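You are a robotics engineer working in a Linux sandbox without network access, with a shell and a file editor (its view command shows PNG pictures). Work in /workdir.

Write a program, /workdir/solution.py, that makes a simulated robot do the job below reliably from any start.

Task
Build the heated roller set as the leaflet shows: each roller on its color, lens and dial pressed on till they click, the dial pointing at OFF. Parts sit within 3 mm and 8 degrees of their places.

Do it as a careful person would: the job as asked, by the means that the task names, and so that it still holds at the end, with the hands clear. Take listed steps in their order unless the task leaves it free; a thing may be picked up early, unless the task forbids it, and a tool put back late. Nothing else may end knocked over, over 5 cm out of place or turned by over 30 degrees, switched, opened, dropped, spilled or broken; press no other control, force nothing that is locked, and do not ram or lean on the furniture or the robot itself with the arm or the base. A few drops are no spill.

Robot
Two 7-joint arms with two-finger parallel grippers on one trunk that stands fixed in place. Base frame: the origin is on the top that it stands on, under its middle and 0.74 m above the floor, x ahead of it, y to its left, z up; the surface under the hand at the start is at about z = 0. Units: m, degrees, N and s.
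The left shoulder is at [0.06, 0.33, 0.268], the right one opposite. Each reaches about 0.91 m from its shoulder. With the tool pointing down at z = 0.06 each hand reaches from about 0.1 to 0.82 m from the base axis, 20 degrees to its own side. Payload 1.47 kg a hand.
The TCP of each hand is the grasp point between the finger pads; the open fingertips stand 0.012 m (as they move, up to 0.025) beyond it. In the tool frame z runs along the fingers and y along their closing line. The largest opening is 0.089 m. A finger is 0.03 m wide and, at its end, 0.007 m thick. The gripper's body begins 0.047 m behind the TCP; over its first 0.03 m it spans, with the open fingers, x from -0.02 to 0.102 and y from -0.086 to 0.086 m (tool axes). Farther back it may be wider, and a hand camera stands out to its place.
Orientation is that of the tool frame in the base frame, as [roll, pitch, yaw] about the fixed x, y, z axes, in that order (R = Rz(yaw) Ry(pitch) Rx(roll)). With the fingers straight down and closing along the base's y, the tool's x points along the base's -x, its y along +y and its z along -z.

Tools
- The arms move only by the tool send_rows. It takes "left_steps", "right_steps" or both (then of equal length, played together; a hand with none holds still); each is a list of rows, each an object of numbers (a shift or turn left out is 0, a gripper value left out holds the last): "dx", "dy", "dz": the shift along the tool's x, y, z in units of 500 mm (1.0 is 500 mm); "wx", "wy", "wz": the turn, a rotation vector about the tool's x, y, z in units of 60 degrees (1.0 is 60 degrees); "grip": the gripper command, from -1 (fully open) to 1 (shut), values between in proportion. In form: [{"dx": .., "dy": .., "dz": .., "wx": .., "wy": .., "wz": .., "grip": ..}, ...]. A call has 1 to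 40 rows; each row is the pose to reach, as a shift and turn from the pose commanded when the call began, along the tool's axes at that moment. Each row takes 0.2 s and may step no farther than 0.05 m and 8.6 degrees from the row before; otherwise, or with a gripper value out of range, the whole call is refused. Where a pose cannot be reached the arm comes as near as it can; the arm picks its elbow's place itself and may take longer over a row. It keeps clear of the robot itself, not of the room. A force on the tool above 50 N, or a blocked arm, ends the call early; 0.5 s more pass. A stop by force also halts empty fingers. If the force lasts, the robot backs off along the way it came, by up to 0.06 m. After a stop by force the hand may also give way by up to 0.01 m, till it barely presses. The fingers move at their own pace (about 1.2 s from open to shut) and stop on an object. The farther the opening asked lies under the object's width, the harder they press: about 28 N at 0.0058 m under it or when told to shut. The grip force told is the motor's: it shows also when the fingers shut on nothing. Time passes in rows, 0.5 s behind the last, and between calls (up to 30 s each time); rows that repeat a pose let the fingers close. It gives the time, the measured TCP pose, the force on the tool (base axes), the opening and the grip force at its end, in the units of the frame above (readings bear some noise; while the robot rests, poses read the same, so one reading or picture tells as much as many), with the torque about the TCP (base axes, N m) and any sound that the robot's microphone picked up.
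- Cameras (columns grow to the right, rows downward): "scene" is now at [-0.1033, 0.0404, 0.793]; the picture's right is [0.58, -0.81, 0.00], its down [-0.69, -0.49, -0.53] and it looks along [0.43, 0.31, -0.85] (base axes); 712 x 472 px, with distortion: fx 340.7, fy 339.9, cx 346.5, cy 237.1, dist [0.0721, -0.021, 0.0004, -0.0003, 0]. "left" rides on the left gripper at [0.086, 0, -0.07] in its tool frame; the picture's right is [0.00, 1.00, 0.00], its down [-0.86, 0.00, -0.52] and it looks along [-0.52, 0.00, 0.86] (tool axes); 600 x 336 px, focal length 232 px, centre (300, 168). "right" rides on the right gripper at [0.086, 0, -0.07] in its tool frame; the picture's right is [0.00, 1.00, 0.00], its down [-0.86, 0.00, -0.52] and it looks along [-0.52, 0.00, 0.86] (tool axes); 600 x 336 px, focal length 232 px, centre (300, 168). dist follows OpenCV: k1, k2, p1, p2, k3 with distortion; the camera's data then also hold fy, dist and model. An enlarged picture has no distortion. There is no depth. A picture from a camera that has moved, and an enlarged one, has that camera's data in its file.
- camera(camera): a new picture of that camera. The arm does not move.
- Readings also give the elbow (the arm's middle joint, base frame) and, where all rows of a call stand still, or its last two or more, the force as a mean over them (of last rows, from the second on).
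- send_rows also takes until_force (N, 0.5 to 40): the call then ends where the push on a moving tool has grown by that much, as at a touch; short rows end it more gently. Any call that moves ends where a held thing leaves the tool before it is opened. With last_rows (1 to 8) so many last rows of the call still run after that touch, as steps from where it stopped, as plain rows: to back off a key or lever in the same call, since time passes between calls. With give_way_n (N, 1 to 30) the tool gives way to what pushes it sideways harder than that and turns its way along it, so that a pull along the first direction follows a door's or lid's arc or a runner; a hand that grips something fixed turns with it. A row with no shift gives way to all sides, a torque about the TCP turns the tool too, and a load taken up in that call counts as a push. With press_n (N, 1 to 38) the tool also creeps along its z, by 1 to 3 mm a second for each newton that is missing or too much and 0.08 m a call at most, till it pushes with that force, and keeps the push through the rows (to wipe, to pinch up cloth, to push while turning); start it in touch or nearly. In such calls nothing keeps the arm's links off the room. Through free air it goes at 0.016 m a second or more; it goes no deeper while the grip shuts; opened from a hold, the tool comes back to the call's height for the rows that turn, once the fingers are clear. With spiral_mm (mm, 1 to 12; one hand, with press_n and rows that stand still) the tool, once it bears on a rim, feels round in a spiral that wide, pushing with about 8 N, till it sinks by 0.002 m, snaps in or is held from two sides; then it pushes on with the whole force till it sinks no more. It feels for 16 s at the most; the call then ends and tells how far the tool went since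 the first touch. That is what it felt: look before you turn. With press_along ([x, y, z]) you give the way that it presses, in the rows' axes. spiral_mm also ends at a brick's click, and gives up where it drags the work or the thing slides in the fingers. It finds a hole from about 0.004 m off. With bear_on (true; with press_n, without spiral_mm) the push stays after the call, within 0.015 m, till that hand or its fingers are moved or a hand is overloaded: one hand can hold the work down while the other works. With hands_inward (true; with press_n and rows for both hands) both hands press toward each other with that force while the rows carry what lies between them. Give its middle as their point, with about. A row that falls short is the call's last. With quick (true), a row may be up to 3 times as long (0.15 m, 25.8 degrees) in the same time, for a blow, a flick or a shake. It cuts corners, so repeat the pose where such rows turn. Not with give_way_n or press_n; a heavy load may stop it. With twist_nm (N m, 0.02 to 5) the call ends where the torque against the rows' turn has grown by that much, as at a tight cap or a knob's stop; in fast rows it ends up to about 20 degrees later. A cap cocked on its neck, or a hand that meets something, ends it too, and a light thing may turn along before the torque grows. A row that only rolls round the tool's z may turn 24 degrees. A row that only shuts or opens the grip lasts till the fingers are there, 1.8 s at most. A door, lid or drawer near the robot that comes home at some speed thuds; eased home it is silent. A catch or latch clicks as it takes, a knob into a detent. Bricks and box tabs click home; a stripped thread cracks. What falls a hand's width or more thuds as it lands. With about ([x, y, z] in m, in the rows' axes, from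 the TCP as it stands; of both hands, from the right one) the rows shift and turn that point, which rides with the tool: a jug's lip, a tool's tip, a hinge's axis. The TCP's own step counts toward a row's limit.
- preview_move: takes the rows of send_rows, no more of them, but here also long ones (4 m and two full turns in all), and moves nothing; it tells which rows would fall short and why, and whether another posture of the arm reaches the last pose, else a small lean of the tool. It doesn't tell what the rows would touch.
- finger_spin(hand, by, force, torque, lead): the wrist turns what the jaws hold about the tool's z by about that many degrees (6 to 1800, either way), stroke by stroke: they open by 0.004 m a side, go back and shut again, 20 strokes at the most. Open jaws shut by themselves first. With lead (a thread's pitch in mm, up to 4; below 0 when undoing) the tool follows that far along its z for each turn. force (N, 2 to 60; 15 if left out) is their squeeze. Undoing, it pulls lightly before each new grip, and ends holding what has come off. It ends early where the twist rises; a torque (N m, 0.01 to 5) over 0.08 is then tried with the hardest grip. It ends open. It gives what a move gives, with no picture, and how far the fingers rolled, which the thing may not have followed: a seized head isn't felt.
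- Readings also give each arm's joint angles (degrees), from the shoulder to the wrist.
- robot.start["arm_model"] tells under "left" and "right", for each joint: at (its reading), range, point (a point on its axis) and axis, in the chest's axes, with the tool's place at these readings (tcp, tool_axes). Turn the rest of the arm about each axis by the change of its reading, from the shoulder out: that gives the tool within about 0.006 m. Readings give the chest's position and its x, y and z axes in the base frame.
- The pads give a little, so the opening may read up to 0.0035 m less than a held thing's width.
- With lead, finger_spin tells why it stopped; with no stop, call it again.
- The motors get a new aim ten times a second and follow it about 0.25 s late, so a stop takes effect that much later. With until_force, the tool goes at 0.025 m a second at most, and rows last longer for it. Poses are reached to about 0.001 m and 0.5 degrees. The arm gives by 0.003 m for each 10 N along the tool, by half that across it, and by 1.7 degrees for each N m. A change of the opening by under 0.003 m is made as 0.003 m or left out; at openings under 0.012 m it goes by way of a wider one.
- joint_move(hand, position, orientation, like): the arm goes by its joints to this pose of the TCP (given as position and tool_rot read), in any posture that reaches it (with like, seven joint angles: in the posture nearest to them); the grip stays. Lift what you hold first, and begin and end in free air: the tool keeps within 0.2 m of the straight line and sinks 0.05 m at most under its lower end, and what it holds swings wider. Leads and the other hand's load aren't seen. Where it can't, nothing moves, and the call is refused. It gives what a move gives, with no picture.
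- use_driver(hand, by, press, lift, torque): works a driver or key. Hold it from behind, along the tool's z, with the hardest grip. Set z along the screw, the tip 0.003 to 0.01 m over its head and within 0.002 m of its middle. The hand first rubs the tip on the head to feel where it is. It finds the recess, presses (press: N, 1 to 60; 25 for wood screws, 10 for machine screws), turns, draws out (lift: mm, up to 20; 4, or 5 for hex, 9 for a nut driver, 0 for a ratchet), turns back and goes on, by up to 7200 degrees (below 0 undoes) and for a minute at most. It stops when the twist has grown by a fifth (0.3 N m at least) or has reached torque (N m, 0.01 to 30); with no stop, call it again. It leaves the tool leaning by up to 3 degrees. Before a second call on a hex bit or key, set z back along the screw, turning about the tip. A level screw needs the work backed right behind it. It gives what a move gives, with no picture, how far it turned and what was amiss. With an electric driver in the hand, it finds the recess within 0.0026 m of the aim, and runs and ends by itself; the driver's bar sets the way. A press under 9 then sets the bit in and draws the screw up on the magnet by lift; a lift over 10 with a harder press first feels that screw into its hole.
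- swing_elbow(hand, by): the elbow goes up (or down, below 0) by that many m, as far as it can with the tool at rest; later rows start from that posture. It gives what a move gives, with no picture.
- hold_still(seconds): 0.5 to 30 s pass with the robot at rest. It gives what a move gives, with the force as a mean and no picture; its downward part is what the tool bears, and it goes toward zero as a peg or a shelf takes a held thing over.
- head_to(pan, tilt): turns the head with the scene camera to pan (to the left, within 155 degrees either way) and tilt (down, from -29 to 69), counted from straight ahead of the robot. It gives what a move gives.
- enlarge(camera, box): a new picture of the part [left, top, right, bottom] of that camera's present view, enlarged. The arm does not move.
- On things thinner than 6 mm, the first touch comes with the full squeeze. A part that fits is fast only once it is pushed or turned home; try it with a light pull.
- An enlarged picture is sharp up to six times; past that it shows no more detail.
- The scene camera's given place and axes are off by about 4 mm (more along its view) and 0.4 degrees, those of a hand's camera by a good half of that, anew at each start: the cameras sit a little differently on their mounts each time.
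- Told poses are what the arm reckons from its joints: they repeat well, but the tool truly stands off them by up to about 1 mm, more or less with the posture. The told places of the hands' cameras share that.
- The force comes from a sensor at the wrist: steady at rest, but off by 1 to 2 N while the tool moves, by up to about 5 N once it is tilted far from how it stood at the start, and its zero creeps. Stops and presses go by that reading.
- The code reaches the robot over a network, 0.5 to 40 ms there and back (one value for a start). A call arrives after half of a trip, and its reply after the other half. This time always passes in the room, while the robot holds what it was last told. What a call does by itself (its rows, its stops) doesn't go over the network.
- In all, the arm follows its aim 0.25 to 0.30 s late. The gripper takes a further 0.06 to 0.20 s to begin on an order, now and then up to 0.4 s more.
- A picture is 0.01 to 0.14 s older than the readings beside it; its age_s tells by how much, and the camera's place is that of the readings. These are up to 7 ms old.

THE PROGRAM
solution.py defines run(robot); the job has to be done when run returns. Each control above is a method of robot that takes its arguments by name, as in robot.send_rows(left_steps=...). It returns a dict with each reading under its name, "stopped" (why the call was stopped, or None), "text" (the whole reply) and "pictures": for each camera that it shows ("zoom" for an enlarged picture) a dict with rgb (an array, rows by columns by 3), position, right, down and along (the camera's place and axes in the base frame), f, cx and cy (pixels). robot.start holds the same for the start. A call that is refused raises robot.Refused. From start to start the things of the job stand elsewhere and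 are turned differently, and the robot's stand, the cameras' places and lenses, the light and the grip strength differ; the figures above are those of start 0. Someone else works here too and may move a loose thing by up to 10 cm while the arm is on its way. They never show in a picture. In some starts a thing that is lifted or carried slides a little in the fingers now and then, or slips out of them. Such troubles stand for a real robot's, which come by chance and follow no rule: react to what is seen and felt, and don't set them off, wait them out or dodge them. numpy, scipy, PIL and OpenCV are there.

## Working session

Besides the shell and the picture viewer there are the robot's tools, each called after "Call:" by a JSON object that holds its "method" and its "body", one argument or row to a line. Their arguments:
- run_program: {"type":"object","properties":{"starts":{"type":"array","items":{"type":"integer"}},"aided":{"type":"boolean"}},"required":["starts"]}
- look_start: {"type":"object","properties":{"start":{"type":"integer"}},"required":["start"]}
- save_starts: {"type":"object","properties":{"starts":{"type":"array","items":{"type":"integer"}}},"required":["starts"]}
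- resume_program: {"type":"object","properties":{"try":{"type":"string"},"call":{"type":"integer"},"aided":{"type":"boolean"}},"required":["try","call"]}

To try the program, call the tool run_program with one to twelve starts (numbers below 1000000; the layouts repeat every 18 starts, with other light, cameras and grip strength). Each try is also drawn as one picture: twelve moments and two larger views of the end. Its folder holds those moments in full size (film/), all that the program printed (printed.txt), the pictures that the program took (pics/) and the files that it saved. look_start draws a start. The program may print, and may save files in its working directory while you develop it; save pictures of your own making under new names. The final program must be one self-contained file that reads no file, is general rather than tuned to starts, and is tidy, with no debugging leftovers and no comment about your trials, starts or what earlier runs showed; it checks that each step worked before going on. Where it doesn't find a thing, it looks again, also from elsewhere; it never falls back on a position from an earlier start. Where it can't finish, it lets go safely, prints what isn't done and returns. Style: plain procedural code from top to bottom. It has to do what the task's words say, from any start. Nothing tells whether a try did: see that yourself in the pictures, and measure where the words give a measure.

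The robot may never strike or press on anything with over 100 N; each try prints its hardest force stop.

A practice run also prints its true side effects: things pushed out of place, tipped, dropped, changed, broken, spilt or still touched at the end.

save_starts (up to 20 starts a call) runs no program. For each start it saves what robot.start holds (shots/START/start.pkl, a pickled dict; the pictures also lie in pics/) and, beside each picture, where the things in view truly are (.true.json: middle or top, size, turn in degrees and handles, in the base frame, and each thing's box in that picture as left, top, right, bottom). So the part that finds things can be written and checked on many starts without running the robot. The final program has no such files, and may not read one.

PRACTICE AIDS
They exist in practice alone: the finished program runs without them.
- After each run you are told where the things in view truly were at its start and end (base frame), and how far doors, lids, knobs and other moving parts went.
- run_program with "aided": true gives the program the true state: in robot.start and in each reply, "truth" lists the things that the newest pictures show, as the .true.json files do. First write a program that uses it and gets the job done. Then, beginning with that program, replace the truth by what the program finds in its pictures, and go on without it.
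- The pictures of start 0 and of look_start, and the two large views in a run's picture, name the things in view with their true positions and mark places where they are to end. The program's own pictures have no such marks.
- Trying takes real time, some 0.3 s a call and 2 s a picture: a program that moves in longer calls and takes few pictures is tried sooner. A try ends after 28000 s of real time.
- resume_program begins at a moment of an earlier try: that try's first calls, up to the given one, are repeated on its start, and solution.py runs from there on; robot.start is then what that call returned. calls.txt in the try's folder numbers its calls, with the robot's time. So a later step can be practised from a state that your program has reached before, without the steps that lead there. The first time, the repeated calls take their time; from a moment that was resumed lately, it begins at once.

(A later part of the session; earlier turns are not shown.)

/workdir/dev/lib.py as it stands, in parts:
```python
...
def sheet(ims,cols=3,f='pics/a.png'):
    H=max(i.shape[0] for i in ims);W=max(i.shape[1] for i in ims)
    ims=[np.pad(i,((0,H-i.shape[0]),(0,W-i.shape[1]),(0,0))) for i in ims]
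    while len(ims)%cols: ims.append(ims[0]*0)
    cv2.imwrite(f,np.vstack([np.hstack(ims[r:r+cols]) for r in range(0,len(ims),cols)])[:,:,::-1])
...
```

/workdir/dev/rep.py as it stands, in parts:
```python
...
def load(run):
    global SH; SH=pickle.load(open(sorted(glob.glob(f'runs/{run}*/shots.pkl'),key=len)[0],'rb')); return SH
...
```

```bash
cd /workdir && cat src/70_handle.py src/90_run.py
```

```text
# ---------------------------------------------------------------------------
# Handling parts
# ---------------------------------------------------------------------------

# How high over its seat a part first meets the heater, and how far aside a wide part lets the camera see past it.
ENTRY = {"deck": 0.052, "cover": 0.010, "dial": 0.0104, "lens": 0.007, "tub": 0.010, **dict.fromkeys(ROLLERS, 0.048)}
ASIDE = {"deck": 0.11, "cover": 0.16}
HOME = 0.0042         # a part that is felt lower than this has found its way in
ATTEMPTS = 10


def feel_to(hand, goal, step=0.005, force=6.0):
    """Move toward the goal until something is touched; True if it was."""
    return bool(slide(hand, goal, step, until_force=force)["stopped"])


def look_at_held(part):
    return look(part["hand"], part, middle_of(part["kind"], part["T"]), MODELS[part["kind"]]["size"] + 0.012)


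def measure_held(part, views):
    """Measure how the part sits in the fingers: as it was taken, else slid down, else turned. True if it was seen.
    The picture hardly tells how far off a small or clear part is, or how a lens leans that is held by its head."""
    kind, T = part["kind"], tool(part["hand"])
    pads = T @ shift(z=fingertip(part["width"]) - 0.008) @ turn("x", 90)
    eye, up = (inv(pads) @ views[0]["T"])[:2, 3], pads[2, :2]
    as_seen, as_hung = (pads @ turn("z", np.degrees(np.arctan2(-x, y))) for x, y in (eye, up))
    deep, loose = kind not in SMALL + ("cover",), not (kind == "lens" and part["width"] > 0.01)
    if kind == "dial":
        spins = part["T"] @ turn("z", np.arange(0, 360, 5))
        score = colour_score(MODELS[kind], spins, views)
        part["T"] = spins[np.argmax(score) * (score.max() > score[0] + 0.2)]
    lean = 4 if kind == "dial" else 0.5 if loose else 0.1
    spread = (0.003, 0.002 if deep else 0.0001, 0.0005, lean, lean, 4 if loose else 0.1)
    fits = []
    for frame, span in ((as_seen, (0.002, 0.002 * deep, 4 * loose)), (as_hung, (0.004 * deep, 0.012, 12 * loose)),
                        (as_seen, (0.02, 0.02 * deep, 70 * loose))):
        fits.append(fit(kind, part["T"], about(views, part), frame, span, spread, as_seen))
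        log("held", part["name"], twist(inv(part["T"]) @ fits[-1][0]), fits[-1][1])
        if fits[-1][1] > 0.6:
            break
    found, support = max(zip(fits, (1, 0.85, 0.7)), key=lambda pair: pair[0][1] * pair[1])[0]
    if support > 0.25:
        part.update(T=found, in_hand=inv(T) @ found)
    return support > 0.25


def measure_heater(views):
    """Measure the heater anew; it must still be about where it was."""
    heater, before = parts[0], parts[0]["T"]
    T, support = fit_resting("heater", before, about(views, heater), 0.005)
    log("heater", twist(inv(before) @ T), support)
    if support < 0.25:
        lose(heater)
        raise Trouble("the heater is not where it was")
    heater["T"] = T
    note({})


def close_in(part, plan):
    """From the hover posture, look twice on the way to the part. Gives its pose, or None if the plan doesn't fit."""
    hand, kind, back, giver = plan["hand"], part["kind"], plan["back"], part["hand"]
    for stop, reach_m in ((NEAR / HOVER, 0.008), (0.9 * NEAR / HOVER, 0.003)):
        views = look(hand, part, middle_of(kind, part["T"]) if kind in SMALL else None, 0.025)
        if giver:
            pads = tool(giver) @ shift(z=0.016) @ turn("x", 90)
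            T, support = fit(kind, part["T"], views, pads, (reach_m / 2, reach_m / 2, 6), (0.002, 0.002, 0.002, 1, 1, 4))
            log("offered", twist(inv(part["T"]) @ T), support)
            if support < 0.3:
                return None
            part.update(T=T, in_hand=inv(tool(giver)) @ T)
        else:
            sight(part, views, reach_m)
            keep_track(views[:1])
            if lost_parts():
                return None
        T = nearest_twin(kind, part["T"], plan["T"])
        distance, angle = gap(T, plan["T"])
        way = pose(np.outer((0, 0.1, 0.3), back)) @ T @ plan["G"]
        if distance > 0.015 or angle > 15 or clearance(way, open_hand(plan["width"]), packed(things([part]))).min() < 0.0005:
            log("unfit", distance, angle)
            return None
        slide(hand, pose(stop * back) @ T @ plan["G"], 0.015)
    return T


def grasp(part, plan):
    """Take the part from the table or from the other hand. False if it is not where the plan had it."""
    hand, width, giver = plan["hand"], plan["width"], part["hand"]
    now[hand + " way out"] = unit(plan["back"])
    T = close_in(part, plan)
    if T is None:
        return False
    goal = T @ plan["G"]
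    feel_to(hand, goal, 0.004)
    if gap(tool(hand), goal)[0] > 0.0025:
        now["failed grips"].append(goal)
        raise Trouble(f"the fingers were stopped on their way to the {part['name']}")
    set_opening(hand, 0)
    log("closed", now[hand + "_opening"], width, now[hand + "_force"])
    if not width - 0.0055 < now[hand + "_opening"] < width + 0.003:
        now["failed grips"].append(goal)
        set_opening(hand, width + PLAY)
        raise Trouble(f"the fingers did not close on the {part['name']} as they should")
    if giver:
        set_opening(giver, part["width"] + PLAY)
    in_hand = inv(tool(hand)) @ T
    in_hand[1, 3] = inv(plan["G"])[1, 3]
    part.update(hand=hand, width=width, in_hand=in_hand, misses=0)
    now["busy hand"] = hand
    return True


def pick(part):
    """Lift the part, or one like it that has fallen or is easier to get at."""
    alike = [other for other in parts if other["kind"] == part["kind"] and not other["seated"]]
    fallen = list(filter(has_fallen, alike))[:1]
    for other in fallen or alike * (part["kind"] in SMALL):
        inspect(other)
        find_all()
    plan = plan_pick(fallen, part) or plan_pick(alike, part)
    if not plan:
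        raise Trouble(f"neither hand can get at the {part['name']}")
    hand, chosen = plan["hand"], plan["part"]
    part["T"], chosen["T"] = chosen["T"], part["T"]
    log("plan", part["name"], hand, plan["toll"], round(plan["price"]), plan["q"].round(), twist(plan["G"]))
    set_opening(hand, plan["width"] + PLAY)
    go(hand, plan["q"])
    if not grasp(part, plan):
        raise Trouble(f"things round the {part['name']} are not as they were")
    hover = pose(plan["back"]) @ tool(hand)
    if feel_to(hand, pose(0.25 * plan["back"]) @ tool(hand), 0.005, 12):
        release(part)
        raise Trouble(f"the {part['name']} does not come free")
    slide(hand, hover)


def present_grip(part):
    return {"G": inv(part["in_hand"])[None], "width": part["width"], "price": np.zeros(1)}


def plan_meeting(part):
    """The giver's posture and the taker's plan for passing the held part to the other hand, or None."""
    giver, taker = part["hand"], OTHER[part["hand"]]
    family = receiving_grips(part, taker, inv(part["in_hand"]), part["width"])
    if not family:
        return None
    x, y, heading, lean, spin = grid((0.3, 0.38), (-0.06, 0.08), SIDE[taker] * np.array([65, 90, 115]), (45, 70), ROUND[::3])
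    poses = flat_pose(x, y, 0.25, heading) @ turn("y", lean) @ turn("z", spin)
    price, q = reach(giver, poses @ inv(part["in_hand"]), (0, 0, 0), hand_balls(giver), part, margin=0.02)
    options = []
    for k in np.argsort(price)[:12]:
        if price[k] < np.inf:
            plan = cheapest(part, poses[k][None], [family], hands=[taker], slanted=True, other=arm_solids(giver, q[k]))
            options += [(price[k] + plan["price"], q[k], plan)] if plan else []
    return min(options, key=lambda option: option[0])[1:] if options else None


def hand_over(part, posture, plan):
    """Pass the part to the other hand, which takes it from its top."""
    giver, taker = part["hand"], plan["hand"]
    log("meeting", plan["price"], posture.round(), plan["q"].round())
    go(giver, posture)
    measure_held(part, look_at_held(part))
    set_opening(taker, plan["width"] + PLAY)
    travel(taker, plan["q"])
    try:
        if not grasp(part, plan):
            raise Trouble(f"the {part['name']} was not offered as expected")
    except Trouble:
        slide(taker, link_frames(taker, plan["q"])[7][0])
        raise
    set_back = tool(giver) @ shift(z=-0.07)
    slide(giver, tool(giver) @ shift(z=-0.02), 0.007)
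    slide(giver, set_back)
    slide(taker, pose(plan["back"] / 2) @ tool(taker))


def release(part, rise=HOVER):
    """Open the fingers and lift the hand clear."""
    hand = part["hand"]
    part["hand"] = None
    set_opening(hand, part["width"] + 0.8 * PLAY)
    slide(hand, shift(z=0.02) @ tool(hand), 0.008)
    slide(hand, shift(z=rise - 0.02) @ tool(hand))


def spare_places(part):
    """Free spots of the mat, best first. Only a wide part may lie on the mat's rails."""
    size = MODELS[part["kind"]]["size"]
    if part["kind"] in WIDE:
        places = now["mat"] @ shift(*grid(np.arange(-0.28, 0, 0.02), around(0.1, 0.02), [0]))
        merit = np.minimum(norm(places[:, :2, 3] - SHOULDER["left"][:2], axis=1), 0.28)
    else:
        places = now["mat"] @ shift(*grid(around(0.32, 0.01), around(0.12, 0.01), [0]))
        disc = spots(*[around(1000 * size + 18, 6)] * 2, 0)
        bare = {"marks": [("blue", disc[norm(disc, axis=1) < size + 0.018], UP)]}
        views = overview(apply(now["mat"], [(0.22, 0, 0)])[0, :2], 90, 0)
        share = sum(colour_votes(bare, places, view)[1, 0] for view in views) / len(bare["marks"][0][1])
        merit = share - 0.2 * norm(places[:, :2, 3] - (0.36, 0.03), axis=1)
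    merit += clearance(places, np.array([[0, 0, 0.01, 0]]), packed(things([part])), max(size, 0.07))
    return places[np.argsort(-merit)]


def set_down(part):
    """Put the held part on a spot of the mat where the hands get at it well."""
    hand, model = part["hand"], MODELS[part["kind"]]
    up = -inv(part["in_hand"])[:3, 2]
    rest = max(model["rests"], key=lambda rest: rest[2, 2] * up[2] + np.hypot(*rest[2, :2]) * np.hypot(*up[:2]))
    if abs(rest[2, 2]) < 0.7:
        rest = rest @ turn("z", 180 - np.degrees(np.arctan2(up[1], up[0])))
    places = spare_places(part)
    for some in (places[:6:2], places[6:60:6]):
        poses = (some[:, None] @ flat_pose(0, 0, 0.004, ROUND) @ rest).reshape(-1, 4, 4)
        poses = poses[clearance(poses, probes(model["solids"]), packed(things([part]))) > 0.008]
        price, T, q = best_way(hand, part, poses, present_grip(part)) if len(poses) else ([np.inf], 0, 0)
        if price[0] < np.inf:
            break
    else:
        raise Trouble(f"no place was found to set the {part['name']} down")
    log("set down", part["name"], twist(T[0]))
    go(hand, q[0])
    seen = measure_held(part, look_at_held(part))
    goal = link_frames(hand, q[0])[7][0]
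    goal[2, 3] += T[0][2, 3] - part["T"][2, 3] if seen else -HOVER
    slide(hand, shift(z=0.014 if seen else 0.05) @ goal, 0.015)
    feel_to(hand, shift(z=-0.009) @ goal, 0.0015, 4)
    placed = shift(*(middle_of(part["kind"], part["T"]) - middle_of(part["kind"], T[0]))[:2], -0.004) @ T[0]
    release(part)
    part.update(T=placed, moves=part["moves"] + 1)


def put_down_here(part):
    """Lower the held part onto whatever is under it, and let go."""
    feel_to(part["hand"], shift(z=-part["T"][2, 3] - 0.02) @ tool(part["hand"]))
    release(part)


def height_over_seat(part):
    return (inv(seat_of(part)) @ part["T"])[2, 3]


def over_seat(part, height):
    """The tool's pose that holds the part this high over its seat."""
    return nearest_twin(part["kind"], seat_of(part), part["T"]) @ shift(z=height) @ inv(part["in_hand"])


def plan_seating(part):
    """The posture in which to hover with the held part over its seat, or None."""
    price, _, q = best_way(part["hand"], part, twins(part["kind"], seat_of(part)), present_grip(part), margin=0.0002)
    return q[0] if price[0] < np.inf else None


def look_past(part, posture):
    """A wide part hides the heater under it, so step aside from the posture over its seat to measure the heater."""
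    hand = part["hand"]
    aside, rise = grid(ASIDE[part["kind"]] * np.array([-1, -0.8, -1.2, 1, 0.8, 1.2]), (0, 0.04, 0.08))
    tools = pose(np.outer(aside, parts[0]["T"][:3, 1]) + np.outer(rise, UP)) @ tool(hand)
    price, q = reach(hand, tools, (0, 0, 0), hand_balls(hand), part, margin=0.015)
    price[~(np.abs(q - posture).max(1) < 75)] = np.inf
    if price.min() < 600:
        travel(hand, q[np.argmin(price + 3000 * rise - 2000 * np.minimum(np.abs(aside), ASIDE[part["kind"]]))])
        views = look(hand, part)
        measure_held(part, views)
        measure_heater(views)
        again = plan_seating(part)
        travel(hand, posture if again is None else again)


def line_up(part):
    """Bring the held part by sight to just over where it meets the heater."""
    hand, kind, entry = part["hand"], part["kind"], ENTRY[part["kind"]]
    for height, close in ((entry + 0.009, kind in SMALL), (entry + 0.005, kind not in WIDE)):
        aim = apply(part["T"], [(0, 0, 0.01 if kind in SMALL else 0)])[0]
        views = look(hand, part, aim if close else None, 0.03 if kind == "lens" else 0.04)
        if not measure_held(part, views):
            raise Trouble(f"the {part['name']} cannot be made out in the fingers")
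        if kind not in WIDE:
            measure_heater(views)
        goal = over_seat(part, height)
        if gap(goal, tool(hand))[1] > 6:
            raise Trouble(f"the {part['name']} has turned in the fingers")
        slide(hand, shift(z=max(0, tool(hand)[2, 3] - goal[2, 3])) @ goal)
        slide(hand, goal, 0.015)


def press(hand, force, **options):
    """Push straight down with this force."""
    reply = call("send_rows", **{hand + "_steps": [{"dz": 0.0}] * 8}, press_n=force, press_along=(-tool(hand)[2, :3]).tolist(), **options)
    log("press", force, options, tool(hand)[2, 3], now["clicked"], now[hand + "_force"], now[hand + "_torque"])
    check_hold(hand, reply)


def lower(part):
    """Lower the lined-up part by feel until it has found its way in."""
    hand, kind = part["hand"], part["kind"]
    for height, step in ((ENTRY[kind] - 0.008, 0.0015), (0.004, 0.005), (-0.006, 0.001)):
        if height < height_over_seat(part) - 0.002 and feel_to(hand, over_seat(part, height), step, 5):
            break
    log("lowered", height_over_seat(part), now[hand + "_force"], now[hand + "_torque"])
    if height_over_seat(part) > HOME and kind not in WIDE:
        press(hand, 9, give_way_n=2)
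    if HOME < height_over_seat(part) < ENTRY[kind] + 0.005 and (kind in SMALL + ("cover",) or part["misses"]):
        press(hand, 10, spiral_mm=5)
    if height_over_seat(part) > HOME + 0.001 * (kind in SMALL):
        raise Trouble(f"the {part['name']} stopped {height_over_seat(part) * 1000:.0f} mm over its seat")


def push_home(part, hand):
    """Press on the top of the dial or the lens with the shut fingertips until it clicks."""
    set_opening(hand, 0)
    T = tool(hand)
    lowest_tip = apply(T, [(0.011 * np.clip(-20 * T[2, 0], -1, 1), 0, fingertip(0))])
    top = apply(seat_of(part), [2 * MODELS[part["kind"]]["middle"]])
    goal = pose((top - lowest_tip)[0]) @ T
    slide(hand, shift(z=max(0.008, T[2, 3] - goal[2, 3])) @ goal)
    slide(hand, shift(z=0.007) @ goal)
    if feel_to(hand, shift(z=-0.003) @ goal, 0.0015, 4):
        log("touched", (tool(hand) - goal)[2, 3])
        for force in (16, 24, 34):
            if not now["clicked"]:
                press(hand, force, give_way_n=2)
        press(hand, 3, give_way_n=2)
    slide(hand, shift(z=0.015) @ tool(hand), 0.008)
    part["fast"] = now["clicked"]


def seat(part, posture):
    """Put the held part on its seat, let go, and see that it sits there."""
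    hand, kind = part["hand"], part["kind"]
    part["due"], now["clicked"] = True, False
    go(hand, posture)
    if kind in WIDE:
        look_past(part, posture)
    line_up(part)
    lower(part)
    over = shift(z=HOVER) @ tool(hand)
    release(part, 0.025 if kind in SMALL else HOVER)
    if kind in SMALL:
        push_home(part, hand)
        slide(hand, over)
        set_opening(hand, part["width"] + PLAY)
    views = look(hand, part, middle_of(kind, seat_of(part)) if kind in SMALL else None)
    part["seated"] = True
    note({})
    measure_heater(views)
    if kind in SMALL and not part["fast"] or seen_on_seat(part, views) is None:
        part["seated"] = False
        lose(part)
        raise Trouble(f"the {part['name']} is not seen on its seat")


def deliver(part):
    """Seat the held part if its grip allows; else pass it to the other hand, or set it down to grip it anew."""
    posture = plan_seating(part) if part["misses"] < 4 else None
    if posture is not None:
        return seat(part, posture)
    meeting = part["misses"] < 4 and measure_held(part, look_at_held(part)) and plan_meeting(part)
    if meeting:
        return hand_over(part, *meeting)
    set_down(part)


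def withdraw():
    """After trouble, lift any low hand back the way it came."""
    for hand in HANDS:
        lowest = apply(tool(hand), hand_balls(hand)[:, :3])[:, 2].min()
        if lowest < 0.125:
            try:
                slide(hand, pose(min(0.13 - lowest, HOVER) * now[hand + " way out"]) @ tool(hand), 0.01)
            except Trouble as trouble:
                print(trouble)


def forget_failures():
    now.update({"failed grips": [], "left dead ends": [], "right dead ends": []})


def install(part):
    """Do all that it takes to get one part onto its seat."""
    forget_failures()
    for _ in range(ATTEMPTS):
        try:
            find_all()
            if not (part["hand"] or part["seated"]):
                pick(part)
            while part["hand"]:
                deliver(part)
            if part["seated"]:
                return
        except Trouble as trouble:
            print(trouble)
            part["misses"] += 1
            withdraw()
    raise GiveUp(f"the {part['name']} could not be seated")


# ---------------------------------------------------------------------------
# The job
# ---------------------------------------------------------------------------

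def list_parts():
    """The heater, then the parts in the leaflet's order, each with its seat in the heater's frame."""
    steps = [("heater", "heater", None), ("deck", "deck", (0, 25, 48))]
    steps += [(kind, f"{kind} roller", (x, y + 25, 52)) for kind in ROLLERS for x, y, size in POSTS if size == kind]
    steps += [("dial", "dial", (70, -59, 42)), ("lens", "lens", (0, -59, 35)), ("tub", "pin tub", (-75, -59, 32)),
              ("cover", "cover", (0, 25, 42))]
    return [{"kind": kind, "name": name, "seat": pose(mm(place)) if place else None, "T": None, "hand": None,
             "seated": False, "due": False, "fast": False, "misses": 0, "moves": 0} for kind, name, place in steps]


def let_go():
    """Put down whatever is still held, and lift the hands clear."""
    for part in parts:
        for way in (set_down, put_down_here):
            try:
                if part["hand"]:
                    way(part)
            except Trouble as trouble:
                print(trouble)
    withdraw()


def finish():
    """Seat all parts that are not seated yet, and tell how the job stands."""
    try:
        for part in parts[1:]:
            install(part)
    except GiveUp as reason:
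        print("Stopped:", reason)
        let_go()
    missing = [part["name"] for part in parts[1:] if not part["seated"]]
    print("Not done: " + ", ".join(missing) if missing else "The roller set is built.")


def run(robot):
    now.clear()
    room.clear()
    now.update({"robot": robot, "clicked": False, "busy hand": "left", "left way out": UP, "right way out": UP})
    forget_failures()
    parts[:] = list_parts()
    note(robot.start)
    try:
        for hand in HANDS:
            calibrate(hand)
        survey()
    except (Trouble, GiveUp) as reason:
        print("Nothing is done:", reason)
    else:
        finish()
    dump()
```

```bash
cd /workdir && grep -v -E "heater \[|STOP touch" runs/033_start11/log.txt | cut -c1-190 | tail -150
```

```text
    [64] held deck [ 0.23 -0.02 -0.42  0.02 -0.09  0.15] 0.9243
    [68] held deck [ 0.01  0.01 -0.06  0.04  0.01  0.03] 0.9343
    [70] held deck [ 0.   -0.01  0.03  0.02 -0.05 -0.01] 0.9243
    [79] STOP stopped in row 8 (left hand): touch
    [80] lowered 0.0002 [-0.3, 0.1, 1.1] [0.33, 0.0, 0.04]
    [84] check deck [ 0.69  0.05 -0.21  0.16 -0.1  -0.15] 0.8793 0.9338
    [84] plan large roller left 0 82 [  31.   51.    3.   53.   -2.   75. -117.] [  0.     0.    61.34 180.     0.     0.  ]
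    [89] sight large roller [ 0.2   1.24  0.04 -0.01  0.02  0.22] 0.6129 0.915
    [91] sight large roller [ 0.3   0.16  0.08 -0.02  0.02 -0.08] 0.6667 0.915
    [95] closed 0.0345 0.035 [-0.2, -0.2, 0.3]
    [102] SOUND 'thud' ['heard: thud']
    [105] DROP large roller 0.5032 [524.06 114.79 144.23]
the large roller is no longer between the fingers
    [108] found large False 0.8588 [553.97  67.97   0.    -0.    -0.     0.06]
    [108] plan large roller left 0 99 [ 31.  21.  -3. 102.   1.  57. -93.] [  0.     0.    61.34 180.     0.     0.  ]
    [112] sight large roller [ 0.14  0.73  0.04 -0.01  0.   -0.19] 0.5663 0.8238
    [114] sight large roller [-0.06  0.13  0.04 -0.02  0.   -0.2 ] 0.5769 0.8807
    [118] closed 0.0345 0.035 [-0.3, 0.1, 0.3]
    [125] held large roller [-0.17 -0.28 -0.64 -0.09 -0.71 -0.  ] 0.6809
    [127] held large roller [ 0.4  -0.04  0.53  0.02  0.39  0.  ] 0.7003
    [136] STOP stopped in row 9 (left hand): touch
    [137] lowered -0.0001 [-0.4, -0.4, 0.2] [0.06, -0.02, -0.01]
    [141] check large roller [-0.04  0.66 -0.03  0.01  0.01  0.16] 0.5789 0.915
    [141] plan large roller left 0 62 [  42.    8.   11.  120.   -2.   52. -111.] [  0.     0.    61.34 180.     0.     0.  ]
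    [144] sight large roller [ 0.67  1.54 -0.01  0.01 -0.    0.1 ] 0.5532 0.9115
    [146] sight large roller [ 0.08 -0.37 -0.05  0.01  0.    0.2 ] 0.6455 0.9166
    [150] closed 0.0345 0.035 [-0.9, -0.4, 0.2]
    [157] SOUND 'thud' ['heard: thud']
    [160] DROP large roller 0.7125 [395.34 144.63 174.03]
the large roller is no longer between the fingers
    [164] found large False 0.1952 [446.94  15.92  -0.     0.     0.     0.02]
    [167] moved small roller [429.09  -9.56   0.02]
    [167] found large False 0.2306 [ 384.29 -127.98    0.04    0.      0.     -0.03]
    [167] found small False 0.8272 [524.59  46.72   0.03   0.     0.    -0.  ]
    [167] found large False 0.2032 [445.5  -38.38   0.     0.    -0.    -0.  ]
    [167] found large True 0.6988 [423.07  -0.1   67.95  22.17 175.15  17.76]
    [185] joint_move off [ -29.72  -16.89   75.29  131.62   11.06   44.93 -141.  ] [ -26.4  -13.6   72.5  131.6    6.1   44.6 -137.4]
    [192] found large True 0.691 [436.77 -28.88  24.49 -95.24  53.4   58.49]
    [192] plan large roller left 100 152 [ 25.  16.  11. 116.  21.  51. -57.] [-12.57  -0.    11.9    0.    90.     0.  ]
    [206] sight large roller [ 0.26 -1.3   0.99 -1.29 -0.45 -0.29] 0.4333 0.8182
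    [208] sight large roller [-2.03  7.08 -1.88  6.78  2.36  1.54] 0.186 0.2076
    [208] found large False 0.1587 [ 416.61 -119.29    0.      0.      0.     -0.1 ]
things round the large roller are not as they were
    [214] found large False 0.2455 [422.06  -2.1    0.01  -0.     0.    -0.08]
    [217] found large False 0.1651 [410.35  -3.53   0.02  -0.    -0.     0.01]
    [217] found large True 0.5808 [ 364.47  138.05   60.65 -173.44   -9.85   46.3 ]
    [223] found large False 0.9455 [473.43 -64.82  -0.17   0.01  -0.02   0.09]
    [223] plan large roller left 0 173 [ 40.  24.   4.  99.  -2.  58. -45.] [  0.     0.    61.34 180.     0.     0.  ]
    [227] sight large roller [-0.03  0.23  0.05 -0.   -0.01  0.02] 0.5634 0.9115
    [229] sight large roller [-0.05  0.61  0.07 -0.01 -0.    0.26] 0.6053 0.4658
    [233] closed 0.0347 0.035 [0.1, -0.2, 0.1]
    [239] held large roller [ 0.36 -0.04 -0.23 -0.03 -0.51 -0.  ] 0.6312
    [242] held large roller [ 0.81  0.03  0.54 -0.03 -0.02  0.  ] 0.7227
    [250] STOP stopped in row 8 (left hand): touch
    [252] lowered -0.0004 [-0.5, -0.1, 0.1] [0.01, -0.1, 0.01]
    [256] check large roller [ 0.45 -0.58  0.01 -0.    0.01 -0.08] 0.5213 0.915
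    [256] plan large roller left 0 84 [  40.   24.    4.   99.   -2.   58. -105.] [  0.     0.    61.34 180.     0.     0.  ]
    [260] sight large roller [ 7.9   1.81 -0.01 -0.   -0.   -0.04] 0.0538 0.0258
    [260] found large False 0.2276 [418.44  -4.43   0.     0.    -0.     0.08]
things round the large roller are not as they were
    [264] found large False 0.1719 [419.91  -4.17   0.01  -0.     0.     0.05]
    [268] found large False 0.1876 [432.07  -0.27   0.01  -0.     0.    -0.02]
    [268] found large True 0.6366 [415.28  17.46  47.8   -7.25 163.85 -58.1 ]
    [287] joint_move off [ 125.19   18.81  -77.47  122.34    8.53   51.66 -105.  ] [ 122.5   15.3  -74.   122.7    3.9   51.  -101.7]
    [288] found large True 0.8848 [427.87 -29.57  16.3  -65.13  82.74  93.3 ]
    [288] plan large roller left 100 214 [ 65.  29. -19.  97.  -2.  73. -33.] [-16.63  -0.     5.52   0.    70.     0.  ]
    [303] sight large roller [ 0.22  0.25  0.44 -0.04  0.02  0.  ] 0.6351 0.8701
    [304] sight large roller [ 0.27  0.56 -0.43 -0.23  0.11  0.  ] 0.5696 0.8693
    [308] STOP stopped in row 4 (left hand): touch
the fingers were stopped on their way to the large roller
    [321] joint_move off [ 123.08   17.21  -75.15  123.6     6.54   49.75 -105.  ] [ 119.1   14.4  -70.5  123.4    2.5   49.7 -102. ]
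    [330] found large True 0.9026 [422.73 -27.9   16.72 -78.98  59.96  74.5 ]
    [330] plan large roller left 100 155 [ 37.  14.   8. 119.  -3.  48. -33.] [-12.57  -0.    11.9    0.    90.     0.  ]
    [343] sight large roller [-0.06 -0.06  0.56 -0.95 -0.08  0.  ] 0.589 0.8724
    [345] sight large roller [ 0.04  0.21 -0.27  1.44  0.1  -0.01] 0.5843 0.8701
    [349] closed 0.0347 0.0332 [-0.3, 0.0, 0.2]
    [352] held large roller [ 2.74 -0.01 -0.94  0.03 -4.23 -0.01] 0.5551
    [352] held large roller [ 5.71  0.03  3.12 -0.02 -5.67 -0.01] 0.6498
    [352] meeting 112.5765 [ 22.  38.   4.  86.  34. 137.  75.] [ 34. -40.   0. 144.  45.  56. -75.]
    [358] held large roller [0.2  0.05 2.69 0.11 1.09 0.  ] 0.707
    [364] offered [-3.78 -0.23 -0.73  0.02  3.4   0.01] 0.5
    [365] offered [-0.08 -0.07 -0.3   0.08  0.01  0.01] 0.4854
    [369] closed 0.0347 0.035 [-0.4, -1.3, -1.9]
    [380] SOUND 'thud, thud' ['heard: thud, thud']
    [383] DROP large roller 0.205 [317.65  67.35 283.1 ]
the large roller is no longer between the fingers
    [386] found large False 0.2358 [ 413.17 -141.72   -0.02   -0.     -0.     -0.04]
    [389] found large False 0.2447 [182.81  77.9    0.    -0.     0.     0.01]
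    [389] found large True 0.792 [ 200.53   79.84   57.9  -153.5   -10.52   23.85]
    [410] found large True 0.6253 [189.75 110.28  34.71 117.13  53.15 -36.35]
    [410] plan large roller left 100 234 [-17.  14.  84. 133. -15.  84. -15.] [-12.57   0.    11.9  127.28  -0.   127.28]
    [426] sight large roller [ 0.28  5.53  4.06  7.17 -4.68  5.87] 0.2794 0.4484
    [428] sight large roller [ 2.13  1.78 -1.17  5.02 -3.28  4.11] 0.2302 0.3071
    [428] found large False 0.2315 [189.66  83.47   0.02  -0.    -0.01   0.12]
things round the large roller are not as they were
    [438] found large False 0.2291 [451.55 258.23   0.02   0.     0.     0.02]
    [441] found large False 0.242 [182.58  78.71   0.02  -0.    -0.    -0.03]
    [441] found large True 0.6401 [389.81 -96.21  46.75  95.32 108.77 -11.39]
    [457] found large True 0.7961 [ 406.41 -121.95   56.21 -173.84   46.47   -2.62]
    [457] plan large roller left 100 312 [ 44.  23.  10. 102.  -6.  54. -33.] [ 0.   -0.    4.43  0.    0.    0.  ]
    [475] sight large roller [ 0.67  0.85  0.01  0.   -0.   -0.02] 0.2857 0.4294
    [478] sight large roller [-0.76 -2.08 -0.   -0.    0.    0.09] 0.4167 0.7071
    [482] closed 0.0347 0.0332 [-0.5, 0.3, 0.1]
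    [484] held large roller [-3.85 -0.17 -0.44 -0.11  3.02 -0.02] 0.4118
    [484] held large roller [-5.07 -0.09 -3.75 -0.29  6.67 -0.02] 0.5862
    [484] held large roller [ 0.89 -0.12 -5.65 -0.45  0.67 -0.01] 0.6517
    [484] meeting 127.4842 [  45.   17.  -21.  140.  117.  101. -111.] [  1. -21. -17. 145.  60.  87.   9.]
    [491] held large roller [ 2.06 -0.14 -0.3  -0.32 -2.74 -0.01] 0.6923
    [496] offered [ 3.63  0.16 -1.78 -0.11 -4.54 -0.04] 0.5128
    [497] offered [0.22 0.01 0.04 0.03 0.23 0.01] 0.5408
    [501] closed 0.0347 0.035 [3.0, -0.8, -1.8]
    [514] held large roller [ 0.04 -0.4   0.63  1.43 -0.03  0.  ] 0.6
    [514] held large roller [ 0.02 -0.66  0.87  1.52 -0.03  0.  ] 0.6276
    [516] held large roller [-0.03 -0.31 -0.42 -1.13  0.02 -0.01] 0.6686
    [520] STOP stopped in row 7 (right hand): touch
    [521] lowered 0.0495 [0.1, -0.2, 0.3] [-0.01, 0.01, 0.02]
    [523] press 9 {'give_way_n': 2} 0.162 False [-0.9, -1.4, 8.9] [-0.12, 0.06, 0.02]
the large roller stopped 49 mm over its seat
    [526] held large roller [ 0.08  0.21  0.48  1.07 -0.03  0.  ] 0.5862
    [526] held large roller [ 0.02 -0.05  0.71  1.14 -0.03  0.  ] 0.5793
    [526] held large roller [  0.07  -9.69   4.37 -35.09   0.02   0.  ] 0.3306
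    [528] held large roller [-0.07 -0.18 -0.51 -1.06  0.02 -0.01] 0.6516
    [532] STOP stopped in row 7 (right hand): touch
    [534] lowered 0.0493 [-0.1, 0.1, 0.4] [-0.03, 0.01, 0.02]
    [536] press 9 {'give_way_n': 2} 0.162 False [-1.1, -1.2, 9.0] [-0.12, 0.1, 0.02]
    [552] press 10 {'spiral_mm': 5} 0.1617 False [0.0, -1.5, 7.2] [-0.09, 0.01, 0.02]
the large roller stopped 49 mm over its seat
    [555] held large roller [ 0.07  1.03  0.74  2.34 -0.01 -0.  ] 0.6233
    [557] held large roller [-0.04 -0.19 -0.5  -1.05 -0.05 -0.01] 0.6451
    [561] STOP stopped in row 6 (right hand): touch
    [562] lowered 0.0493 [-0.1, 0.3, 0.4] [-0.04, 0.02, 0.01]
    [565] press 9 {'give_way_n': 2} 0.1615 False [-0.8, -0.4, 7.7] [-0.1, 0.06, 0.03]
    [581] press 10 {'spiral_mm': 5} 0.1613 False [-0.6, -1.9, 7.7] [-0.19, 0.0, 0.01]
the large roller stopped 49 mm over its seat
    [583] joint_move off [ 42.91  11.84  12.2  107.02  -1.35  60.86 -69.  ] [ 46.8  11.8   8.  106.8  -0.5  61.1 -69.5]
    [584] held large roller [-0.03  0.97 -1.19 -1.51 -0.01  0.  ] 0.5571
    [584] held large roller [ 0.04  0.95  0.9   2.48 -0.04 -0.  ] 0.5724
    [584] held large roller [  0.07  -7.72   2.85 -36.36   0.01   0.04] 0.2773
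    [586] held large roller [ 0.06  0.04  1.37  2.97 -0.04 -0.02] 0.6451
    [590] STOP stopped in row 7 (right hand): touch
    [592] lowered 0.0493 [0.1, 0.0, 0.3] [-0.02, 0.01, 0.02]
    [594] press 9 {'give_way_n': 2} 0.1616 False [-0.7, -0.7, 7.6] [-0.08, 0.08, 0.02]
    [611] press 10 {'spiral_mm': 5} 0.1613 False [-0.9, -1.8, 7.6] [-0.11, 0.03, 0.01]
the large roller stopped 49 mm over its seat
Stopped: the large roller could not be seated
    [618] set down large roller [ 385.16    7.43    4.19    0.04   -0.04 -149.92]
    [625] held large roller [ 0.08  0.71  0.54  1.3  -0.07 -0.  ] 0.6021
    [629] STOP stopped in row 6 (right hand): touch
Not done: large roller, large roller, medium roller, medium roller, small roller, small roller, small roller, small roller, dial, lens, pin tub, cover
    [634] cpu 100.5203 pictures 122
```

```bash
cd /workdir && cat dev/rep.py dev/mkres.py && python dev/mkres.py 033_start11 | tail -5 | cut -c1-1500; ls runs/033_start11 runs/033_start11/film
```

```text
# replay helper: restore(k) gives the view k of a run with the state at that moment
exec(open('dev/lib.py').read().replace('def things(s)','def truth(s)')); exec(open('src/90_run.py').read())
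def log(*a): print('   ',*a)
def load(run):
    global SH; SH=pickle.load(open(sorted(glob.glob(f'runs/{run}*/shots.pkl'),key=len)[0],'rb')); return SH
def restore(k):
    [SH[k]['now'].setdefault(a,b) for a,b in (('clicked',False),('failed grips',[]),('left dead ends',[]),('right dead ends',[]))]; [p.setdefault('moves',0) for p in SH[k]['parts']]
    s=SH[k]; now.clear(); now.update(s['now']); room.clear(); room.update(s['room']); parts[:]=[dict(p) for p in s['parts']]
def hand_of(k):
    s=SH[k]; return min(HANDS,key=lambda h:norm(np.array(s['now'][h+'_position'])-s['T'][:3,3]))
def views_at(k,subject=None):
    restore(k); hand=hand_of(k); out=[]
    class R:
        def camera(self,camera): return {'pictures':{hand:SH[k]['shot']}}
        def enlarge(self,camera,box): return {'pictures':{'zoom':SH[k+1]['shot']}}
    now['robot']=R()
    z=k+1<len(SH) and SH[k+1]['shot']['f']>240 and np.allclose(SH[k+1]['T'],SH[k]['T'])
    v=look(hand,None)
    if z:
        w=make_view(SH[k+1]['shot'],v[0]['T']); s=w['f']/v[0]['f']; lt=(v[0]['centre']+0.5-(w['centre']+0.5)/s).round().astype(int); h,wd=(np.array(w['rgb'].shape[:2])/s).round().astype(int)
        rgb=v[0]['rgb']; white=now[hand+' tint']*np.percentile((rgb/now[hand+' tint']).min(2),90)
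        w['robot']=v[0]['robot']; paint(w,white*w['rgb'].mean()/rgb[lt[1]:lt[1]+h,lt[0]:lt[0]+wd].mean()); v.append(w)
    return about(v,parts[subject] if subject is not None else None)
def listing():
    for k,s in enumerate(SH): print(k,round(s['now'].get('t',0)),hand_of(k),round(s['shot']['f']),s['T'][:3,3].round(3),[p['name'] for p in s['parts'] if p['hand']])
def overlay(v,idx,T=None):
    im=None
    for i in idx:
        p=parts[i]; about([v],p); im=draw(v,MODELS[p['kind']],p['T'] if T is None else T,im)
    return im if im is not None else v['rgb'].clip(0,255).astype(np.uint8)
# usage: mkres.py RUN [K [EXPERIMENT]]: list the pictures of a run, or build a solution.py that goes on from picture K
import sys,glob,pickle,base64,zlib,numpy as np
d=sorted(glob.glob(f'runs/{sys.argv[1]}*'),key=len)[0]; SH=pickle.load(open(d+'/shots.pkl','rb'))
calls=[l.split() for l in open(d+'/calls.txt') if l[0].isdigit()]
pics=[c for c in calls if c[3] in ('camera','enlarge')]; pics=pics[len(pics)-len(SH):]
if len(sys.argv)==2:
    print('; '.join(f"{k}:c{c[0]} t{c[1]} {c[3][0]} "+''.join(p['kind'] for p in s['parts'] if p['hand']) for k,(c,s) in enumerate(zip(pics,SH)) if c[3]=='camera'))
else:
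    k=int(sys.argv[2]); s={x:SH[k][x] for x in ('now','room','parts')}
    src=''.join(open(f).read() for f in sorted(glob.glob('src/*.py')))+open('dev/debug.py').read()
    src+=f"\nimport base64,zlib\nSTATE=pickle.loads(zlib.decompress(base64.b64decode({base64.b64encode(zlib.compress(pickle.dumps(s)))!r})))\n"
    src+='''
def go_on():
    finish()
'''+(open(sys.argv[3]).read() if len(sys.argv)>3 else '')+'''
def _run(robot):
    now.update({'clicked':False,'failed grips':[],'left dead ends':[],'right dead ends':[]}); now.update(STATE['now'],robot=robot); room.update(STATE['room']); parts[:]=[dict(fresh,**p) for fresh,p in zip(list_parts(),STATE['parts'])]
    try: go_on()
    finally: dump()
'''
    open('solution.py','w').write(src); print(d,'call',int(pics[k][0])-1)
6:c15 t13.6 c ; 7:c18 t17.3 c ; 8:c21 t20.8 c ; 9:c24 t23.3 c ; 10:c28 t48.6 c ; 11:c30 t50.2 c ; 12:c41 t64.5 c deck; 13:c44 t67.7 c deck; 14:c47 t70.3 c deck; 15:c57 t84.3 c ; 16:c61 t89.4 c ; 17:c63 t91.1 c ; 18:c75 t108.3 c ; 19:c79 t112.5 c ; 20:c81 t114.1 c ; 21:c90 t124.9 c large; 22:c93 t126.9 c large; 24:c104 t140.7 c ; 25:c108 t144.3 c ; 26:c110 t145.9 c ; 27:c122 t163.6 c ; 28:c125 t166.9 c ; 29:c130 t177.2 c ; 31:c136 t185.6 c ; 33:c140 t189.5 c ; 35:c144 t192.2 c ; 37:c149 t206.2 c ; 38:c151 t208.4 c ; 39:c155 t213.7 c ; 40:c158 t217.0 c ; 41:c161 t223.0 c ; 42:c165 t227.0 c ; 43:c167 t228.7 c ; 44:c175 t239.1 c large; 45:c178 t241.9 c large; 47:c189 t255.6 c ; 48:c193 t260.4 c ; 49:c196 t264.2 c ; 50:c199 t267.7 c ; 51:c202 t273.8 c ; 53:c206 t277.2 c ; 55:c210 t281.5 c ; 57:c214 t288.2 c ; 59:c219 t302.9 c ; 60:c221 t304.5 c ; 61:c227 t315.1 c ; 63:c231 t321.9 c ; 65:c235 t325.7 c ; 67:c239 t329.9 c ; 69:c244 t343.4 c ; 70:c246 t345.0 c ; 71:c252 t351.8 c large; 73:c257 t358.3 c large; 75:c262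 t363.6 c large; 76:c264 t365.2 c large; 77:c280 t385.7 c ; 78:c283 t389.0 c ; 79:c286 t394.8 c ; 81:c290 t398.5 c ; 83:c294 t405.6 c ; 85:c298 t409.8 c ; 87:c305 t426.4 c ; 88:c307 t428.1 c ; 89:c313 t437.6 c ; 90:c316 t440.9 c ; 91:c319 t446.2 c ; 93:c323 t449.6 c ; 95:c327 t453.8 c ; 97:c331 t456.8 c ; 99:c338 t475.3 c ; 100:c340 t477.7 c ; 101:c346 t484.5 c large; 103:c351 t490.9 c large; 105:c356 t495.6 c large; 106:c358 t497.2 c large; 107:c370 t513.7 c large; 108:c3
runs/033_start11:
calls.txt
film
film.png
log.txt
pics
printed.txt
shots.pkl
solution.py

runs/033_start11/film:
00_0s.png
01_22s.png
02_69s.png
03_91s.png
04_117s.png
05_146s.png
06_203s.png
07_254s.png
08_321s.png
09_405s.png
10_527s.png
11_634s.png
```

```bash
cd /workdir && grep -v -E "heater \[|STOP stopped in row .*touch" runs/033_start13/log.txt | cut -c1-170 | head -70
```

```text
    [25] plan deck left 0 323 [ -39.  -31.   -2.  163.   -3.   47. -129.] [ 20.     0.    32.67 180.     0.     0.  ]
    [53] sight deck [-2.22 -0.44  3.28 -0.24  1.17  0.11] 0.9079 0.9458
    [54] sight deck [-0.14 -0.18 -0.41 -0.11  0.16  0.03] 0.8753 0.9294
    [58] closed 0.006 0.006 [0.1, 0.1, 0.0]
    [69] held deck [-0.04  0.02  0.23 -0.03  0.08 -0.27] 0.8923
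    [71] held deck [ 0.03  0.03  0.01  0.03  0.03 -0.03] 0.8901
    [73] held deck [ 0.01 -0.02  0.02 -0.01 -0.01  0.  ] 0.8967
    [83] lowered 0.0002 [0.4, 0.2, 0.0] [0.0, -0.02, 0.0]
    [87] check deck [-0.05  0.25  0.22 -0.04  0.08 -0.2 ] 0.8601 0.9261
    [87] plan large roller left 0 189 [-21.   8.  62. 123.  -0.  66.  27.] [  1.26   0.    64.69 178.46  -0.   -23.49]
    [92] sight large roller [-0.19 -0.07  0.01  0.01  0.    0.04] 0.6346 0.9172
    [93] sight large roller [-0.02  0.09 -0.02  0.01 -0.    0.19] 0.7222 0.9177
    [97] closed 0.0344 0.035 [0.1, 0.2, 0.5]
    [103] SOUND 'thud' ['heard: thud']
    [106] DROP large roller 0.3227 [320.65 147.29 161.5 ]
the large roller is no longer between the fingers
    [110] found large False 0.1866 [469.53  -1.09   0.    -0.     0.    -0.07]
    [113] found large False 0.1783 [482.99   4.94   0.02   0.     0.     0.07]
    [113] found large True 0.7005 [396.17 273.82  91.69 -77.8  142.73  15.92]
    [133] found large True 0.3592 [397.16 305.08  84.8  153.74  46.46 -73.42]
    [133] moved small roller [334.94 161.61  -0.06]
    [133] found large False 0.1182 [336.46 121.56  -0.03   0.    -0.     0.05]
    [133] found small False 0.785 [310.89  49.05  -0.     0.01   0.01   0.01]
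    [145] found large False 0.1778 [344.79 132.89  -0.    -0.    -0.     0.04]
    [148] found large False 0.1958 [379.73 -30.58  -0.04  -0.    -0.     0.04]
    [148] found large True 0.6398 [330.37 156.55  89.16 149.81  97.31 -12.45]
    [148] plan large roller left 100 234 [ 48.  36.  -9.  91.  -8. 121. -21.] [-16.63   0.     5.52 103.24  -0.   147.45]
    [157] sight large roller [-4.3  -0.91  0.53 -0.07 -0.04 -0.49] 0.2667 0.179
things round the large roller are not as they were
    [162] found large False 0.1488 [470.96  -0.7    0.    -0.     0.    -0.09]
    [165] found large False 0.1715 [484.59   5.27  -0.01  -0.     0.     0.03]
    [165] found large True 0.7932 [ 275.83  335.98   67.4  -135.8    84.23   24.77]
    [186] found large True 0.5189 [ 300.19  343.06   94.48 -172.8    -6.55   40.59]
    [186] found large False 0.0106 [196.92 354.26  -0.01   0.    -0.     0.01]
    [198] found large False 0.2742 [324.58 143.04   0.     0.    -0.01   0.  ]
    [201] found large False 0.1648 [333.74 139.93  -0.01  -0.     0.01  -0.02]
    [201] found large True 0.6325 [382.52 291.68 111.76  30.42 156.72   8.51]
    [201] plan large roller left 100 210 [ 26.  18.  -2. 106. -20. 108.  -3.] [-16.63   0.     5.52 103.24  -0.   147.45]
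    [208] sight large roller [-2.43 -5.26 -0.05  0.09 -0.05  0.26] 0.1636 0.0821
things round the large roller are not as they were
    [212] found large False 0.1832 [332.83 159.12  -0.01   0.     0.     0.05]
    [216] found large False 0.5767 [529.31  -3.29  -0.     0.     0.     0.02]
    [216] found large True 0.7345 [332.01 160.53  51.69  99.19 106.63 -28.32]
    [233] found large True 0.7314 [342.98 111.85  24.88 -96.44  75.87  85.95]
    [233] plan large roller left 400 732 [ 87. -47. -66. 160. -45.  43. -93.] [-12.81  -4.99  31.    58.63  83.74  83.74]
    [248] sight large roller [ 1.75  6.06 -1.25 11.56 -2.67  3.07] 0.5538 0.7433
    [250] sight large roller [ 1.17  3.33 -1.5   5.74 -1.33  1.53] 0.4737 0.7726
    [250] unfit 0.0103 17.7659
things round the large roller are not as they were
    [270] found large True 0.5509 [318.2  167.36  16.62  47.53  82.52 -59.75]
    [270] found large False 0.1152 [444.    14.45  -0.04   0.01  -0.     0.01]
    [283] found large False 0.1389 [474.87   8.54   0.01   0.     0.     0.03]
    [287] found large False 0.1368 [473.22   2.36  -0.01  -0.    -0.     0.06]
    [287] found large True 0.7575 [447.91  14.54  74.44 -66.21 163.38  -3.08]
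    [287] plan large roller left 100 266 [  54.    8.  -15.  120.   -0.   49. -141.] [ 0.   -0.    4.43  0.    0.    0.  ]
    [294] joint_move off [  54.5     8.03  -15.01  120.2    -0.3    48.53 -141.  ] [  49.9    8.   -10.4  120.2   -1.    48.6 -140.5]
    [295] sight large roller [ 2.51  3.24 -0.29 -0.   -0.01 -0.15] 0.3538 0.5046
    [297] sight large roller [-1.56 -2.77  0.28 -0.   -0.01 -0.06] 0.3023 0.5846
    [301] closed 0.0348 0.0332 [-0.1, 0.1, 0.0]
    [304] held large roller [-1.91 -0.04 -0.95 -0.08 -0.85  0.  ] 0.2248
    [304] held large roller [ 3.24  0.12 17.04 -0.05 -1.88  0.01] 0.4286
    [304] held large roller [-6.33  0.24 22.87 -0.4   5.5  -0.01] 0.6413
    [304] meeting 162.7027 [ 42.  23. -23. 139. 115. 111. -69.] [  4. -29. -12. 141.  50.  80.  69.]
    [311] held large roller [ 0.06 -0.    0.16 -0.08 -0.65 -0.  ] 0.8642
    [316] offered [ 1.44  0.17 -2.68 -0.06 -1.41 -0.  ] 0.5412
    [318] offered [-0.29  0.01  1.12 -0.2   0.67  0.  ] 0.5676
    [322] closed 0.0348 0.035 [0.8, 0.0, -0.1]
    [334] held large roller [-0.02 -0.26 -1.34 -1.23  0.02  0.  ] 0.5368
    [334] held large roller [-0.02 -0.21 -1.65 -1.51 -0.    0.  ] 0.5333
    [334] held large roller [-0.01 -0.27 -1.45 -1.36  0.01  0.  ] 0.5441
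```

```bash
cd /workdir && export OMP_NUM_THREADS=1 OPENBLAS_NUM_THREADS=1 && cat dev/lib.py | head -60 && python - <<'E'
exec(open('dev/rep.py').read())
load('033_start11')
ims=[SH[k]['shot']['rgb'] for k in (27,28,30,32,34,36,37,38,92,94,96,98)]
sheet(ims,3)
E
```

```text
import time,glob,pickle,re,sys,json
for _f in sorted(glob.glob('src/[0-8]*.py')): exec(compile(open(_f).read(),_f,'exec'))
np.set_printoptions(precision=3,suppress=True,linewidth=170)
def twist(T): return np.r_[T[:3,3]*1e3,Rotation.from_matrix(T[:3,:3]).as_rotvec(degrees=True)]
def draw(view,model,T,im=None,col=None):
    im=view['rgb'].clip(0,255).astype(np.uint8).copy() if im is None else im
    P,D=outline(model,T,view)
    if len(P):
        uv,n=edge_normals(view,T,P,D); off,tr=nearest_edges(view,uv,n,np.full(len(P),2.5))
        for p,o,t in zip(uv,off,tr): cv2.circle(im,tuple(np.round(p*16).astype(int)),16,col or ((0,255,0) if t>0 and abs(o)<1 else (255,0,0)),-1,cv2.LINE_AA,4)
    return im
def sheet(ims,cols=3,f='pics/a.png'):
    H=max(i.shape[0] for i in ims);W=max(i.shape[1] for i in ims)
    ims=[np.pad(i,((0,H-i.shape[0]),(0,W-i.shape[1]),(0,0))) for i in ims]
    while len(ims)%cols: ims.append(ims[0]*0)
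    cv2.imwrite(f,np.vstack([np.hstack(ims[r:r+cols]) for r in range(0,len(ims),cols)])[:,:,::-1])
def old_mount(L,hand):
    F=[(S[h+'_opening'],c) for t,h,S,c in L if t=='finger' and h==hand]; shots=[]
    for k,(o,c) in enumerate(F):
        c=dict(c); r=c['rgb']
        if k==0: c['rgb']=r[:,:420]
        elif k==1: c['rgb']=r[:,180:]; c['cx']-=180
        else: c['rgb']=r[:,60:540]; c['cx']-=60
        shots.append(c)
    return mount_from_fingers(shots,(F[0][0],F[2][0]))
def load_views(d,tags):
    L=pickle.load(open(d+'/log.pkl','rb')); M={h:old_mount(L,h)[0] for h in HANDS}; out=[]
    for t,h,S,c in L:
        if t in tags:
            now.update(S); v=make_view(c,tool(h)@M[h]); v['solids']=arm_solids(h); v['tool']=tool(h); v['tag']=t
            v['told']=pose(c['position'],np.array([c['right'],c['down'],c['along']]).T)@inv(NOMINAL_MOUNT)@M[h]; out.append(v)
    return out
def ortho(views,T,hx,hy,res):
    X,Y=np.meshgrid(np.arange(-hx,hx,res),np.arange(hy,-hy,-res)); P=apply(T,np.stack([X,Y,0*X],-1).reshape(-1,3)).reshape(X.shape+(3,))
    im=np.zeros(X.shape+(3,),np.float32)
    for v in views:
        uv=project(v,P); m=in_picture(v,uv,0); im[m]=sample(v['rgb'],uv)[m]
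    return im.clip(0,255).astype(np.uint8)
NAMES={'roller deck':'deck','small roller':'small','heat dial':'dial','lamp lens':'lens','pin tub':'tub','medium roller':'medium','roller heater':'heater','large roller':'large','roller cover':'cover','roller set leaflet':'leaflet'}
def things(s):
    T={}
    for k in (s%18,s%18+18):
      for c in ['scene','left','right']:
        for t in json.load(open(f'shots/{k}/pics/000_{c}.true.json'))['things']:
            if t['name'] in NAMES and not any(n==t['name'] and norm(np.subtract(p,t['centre']))<0.008 for n,p in T): T[(t['name'],tuple(t['centre']))]=dict(t,kind=NAMES[t['name']])
    return [T[k] for k in sorted(T)]
```

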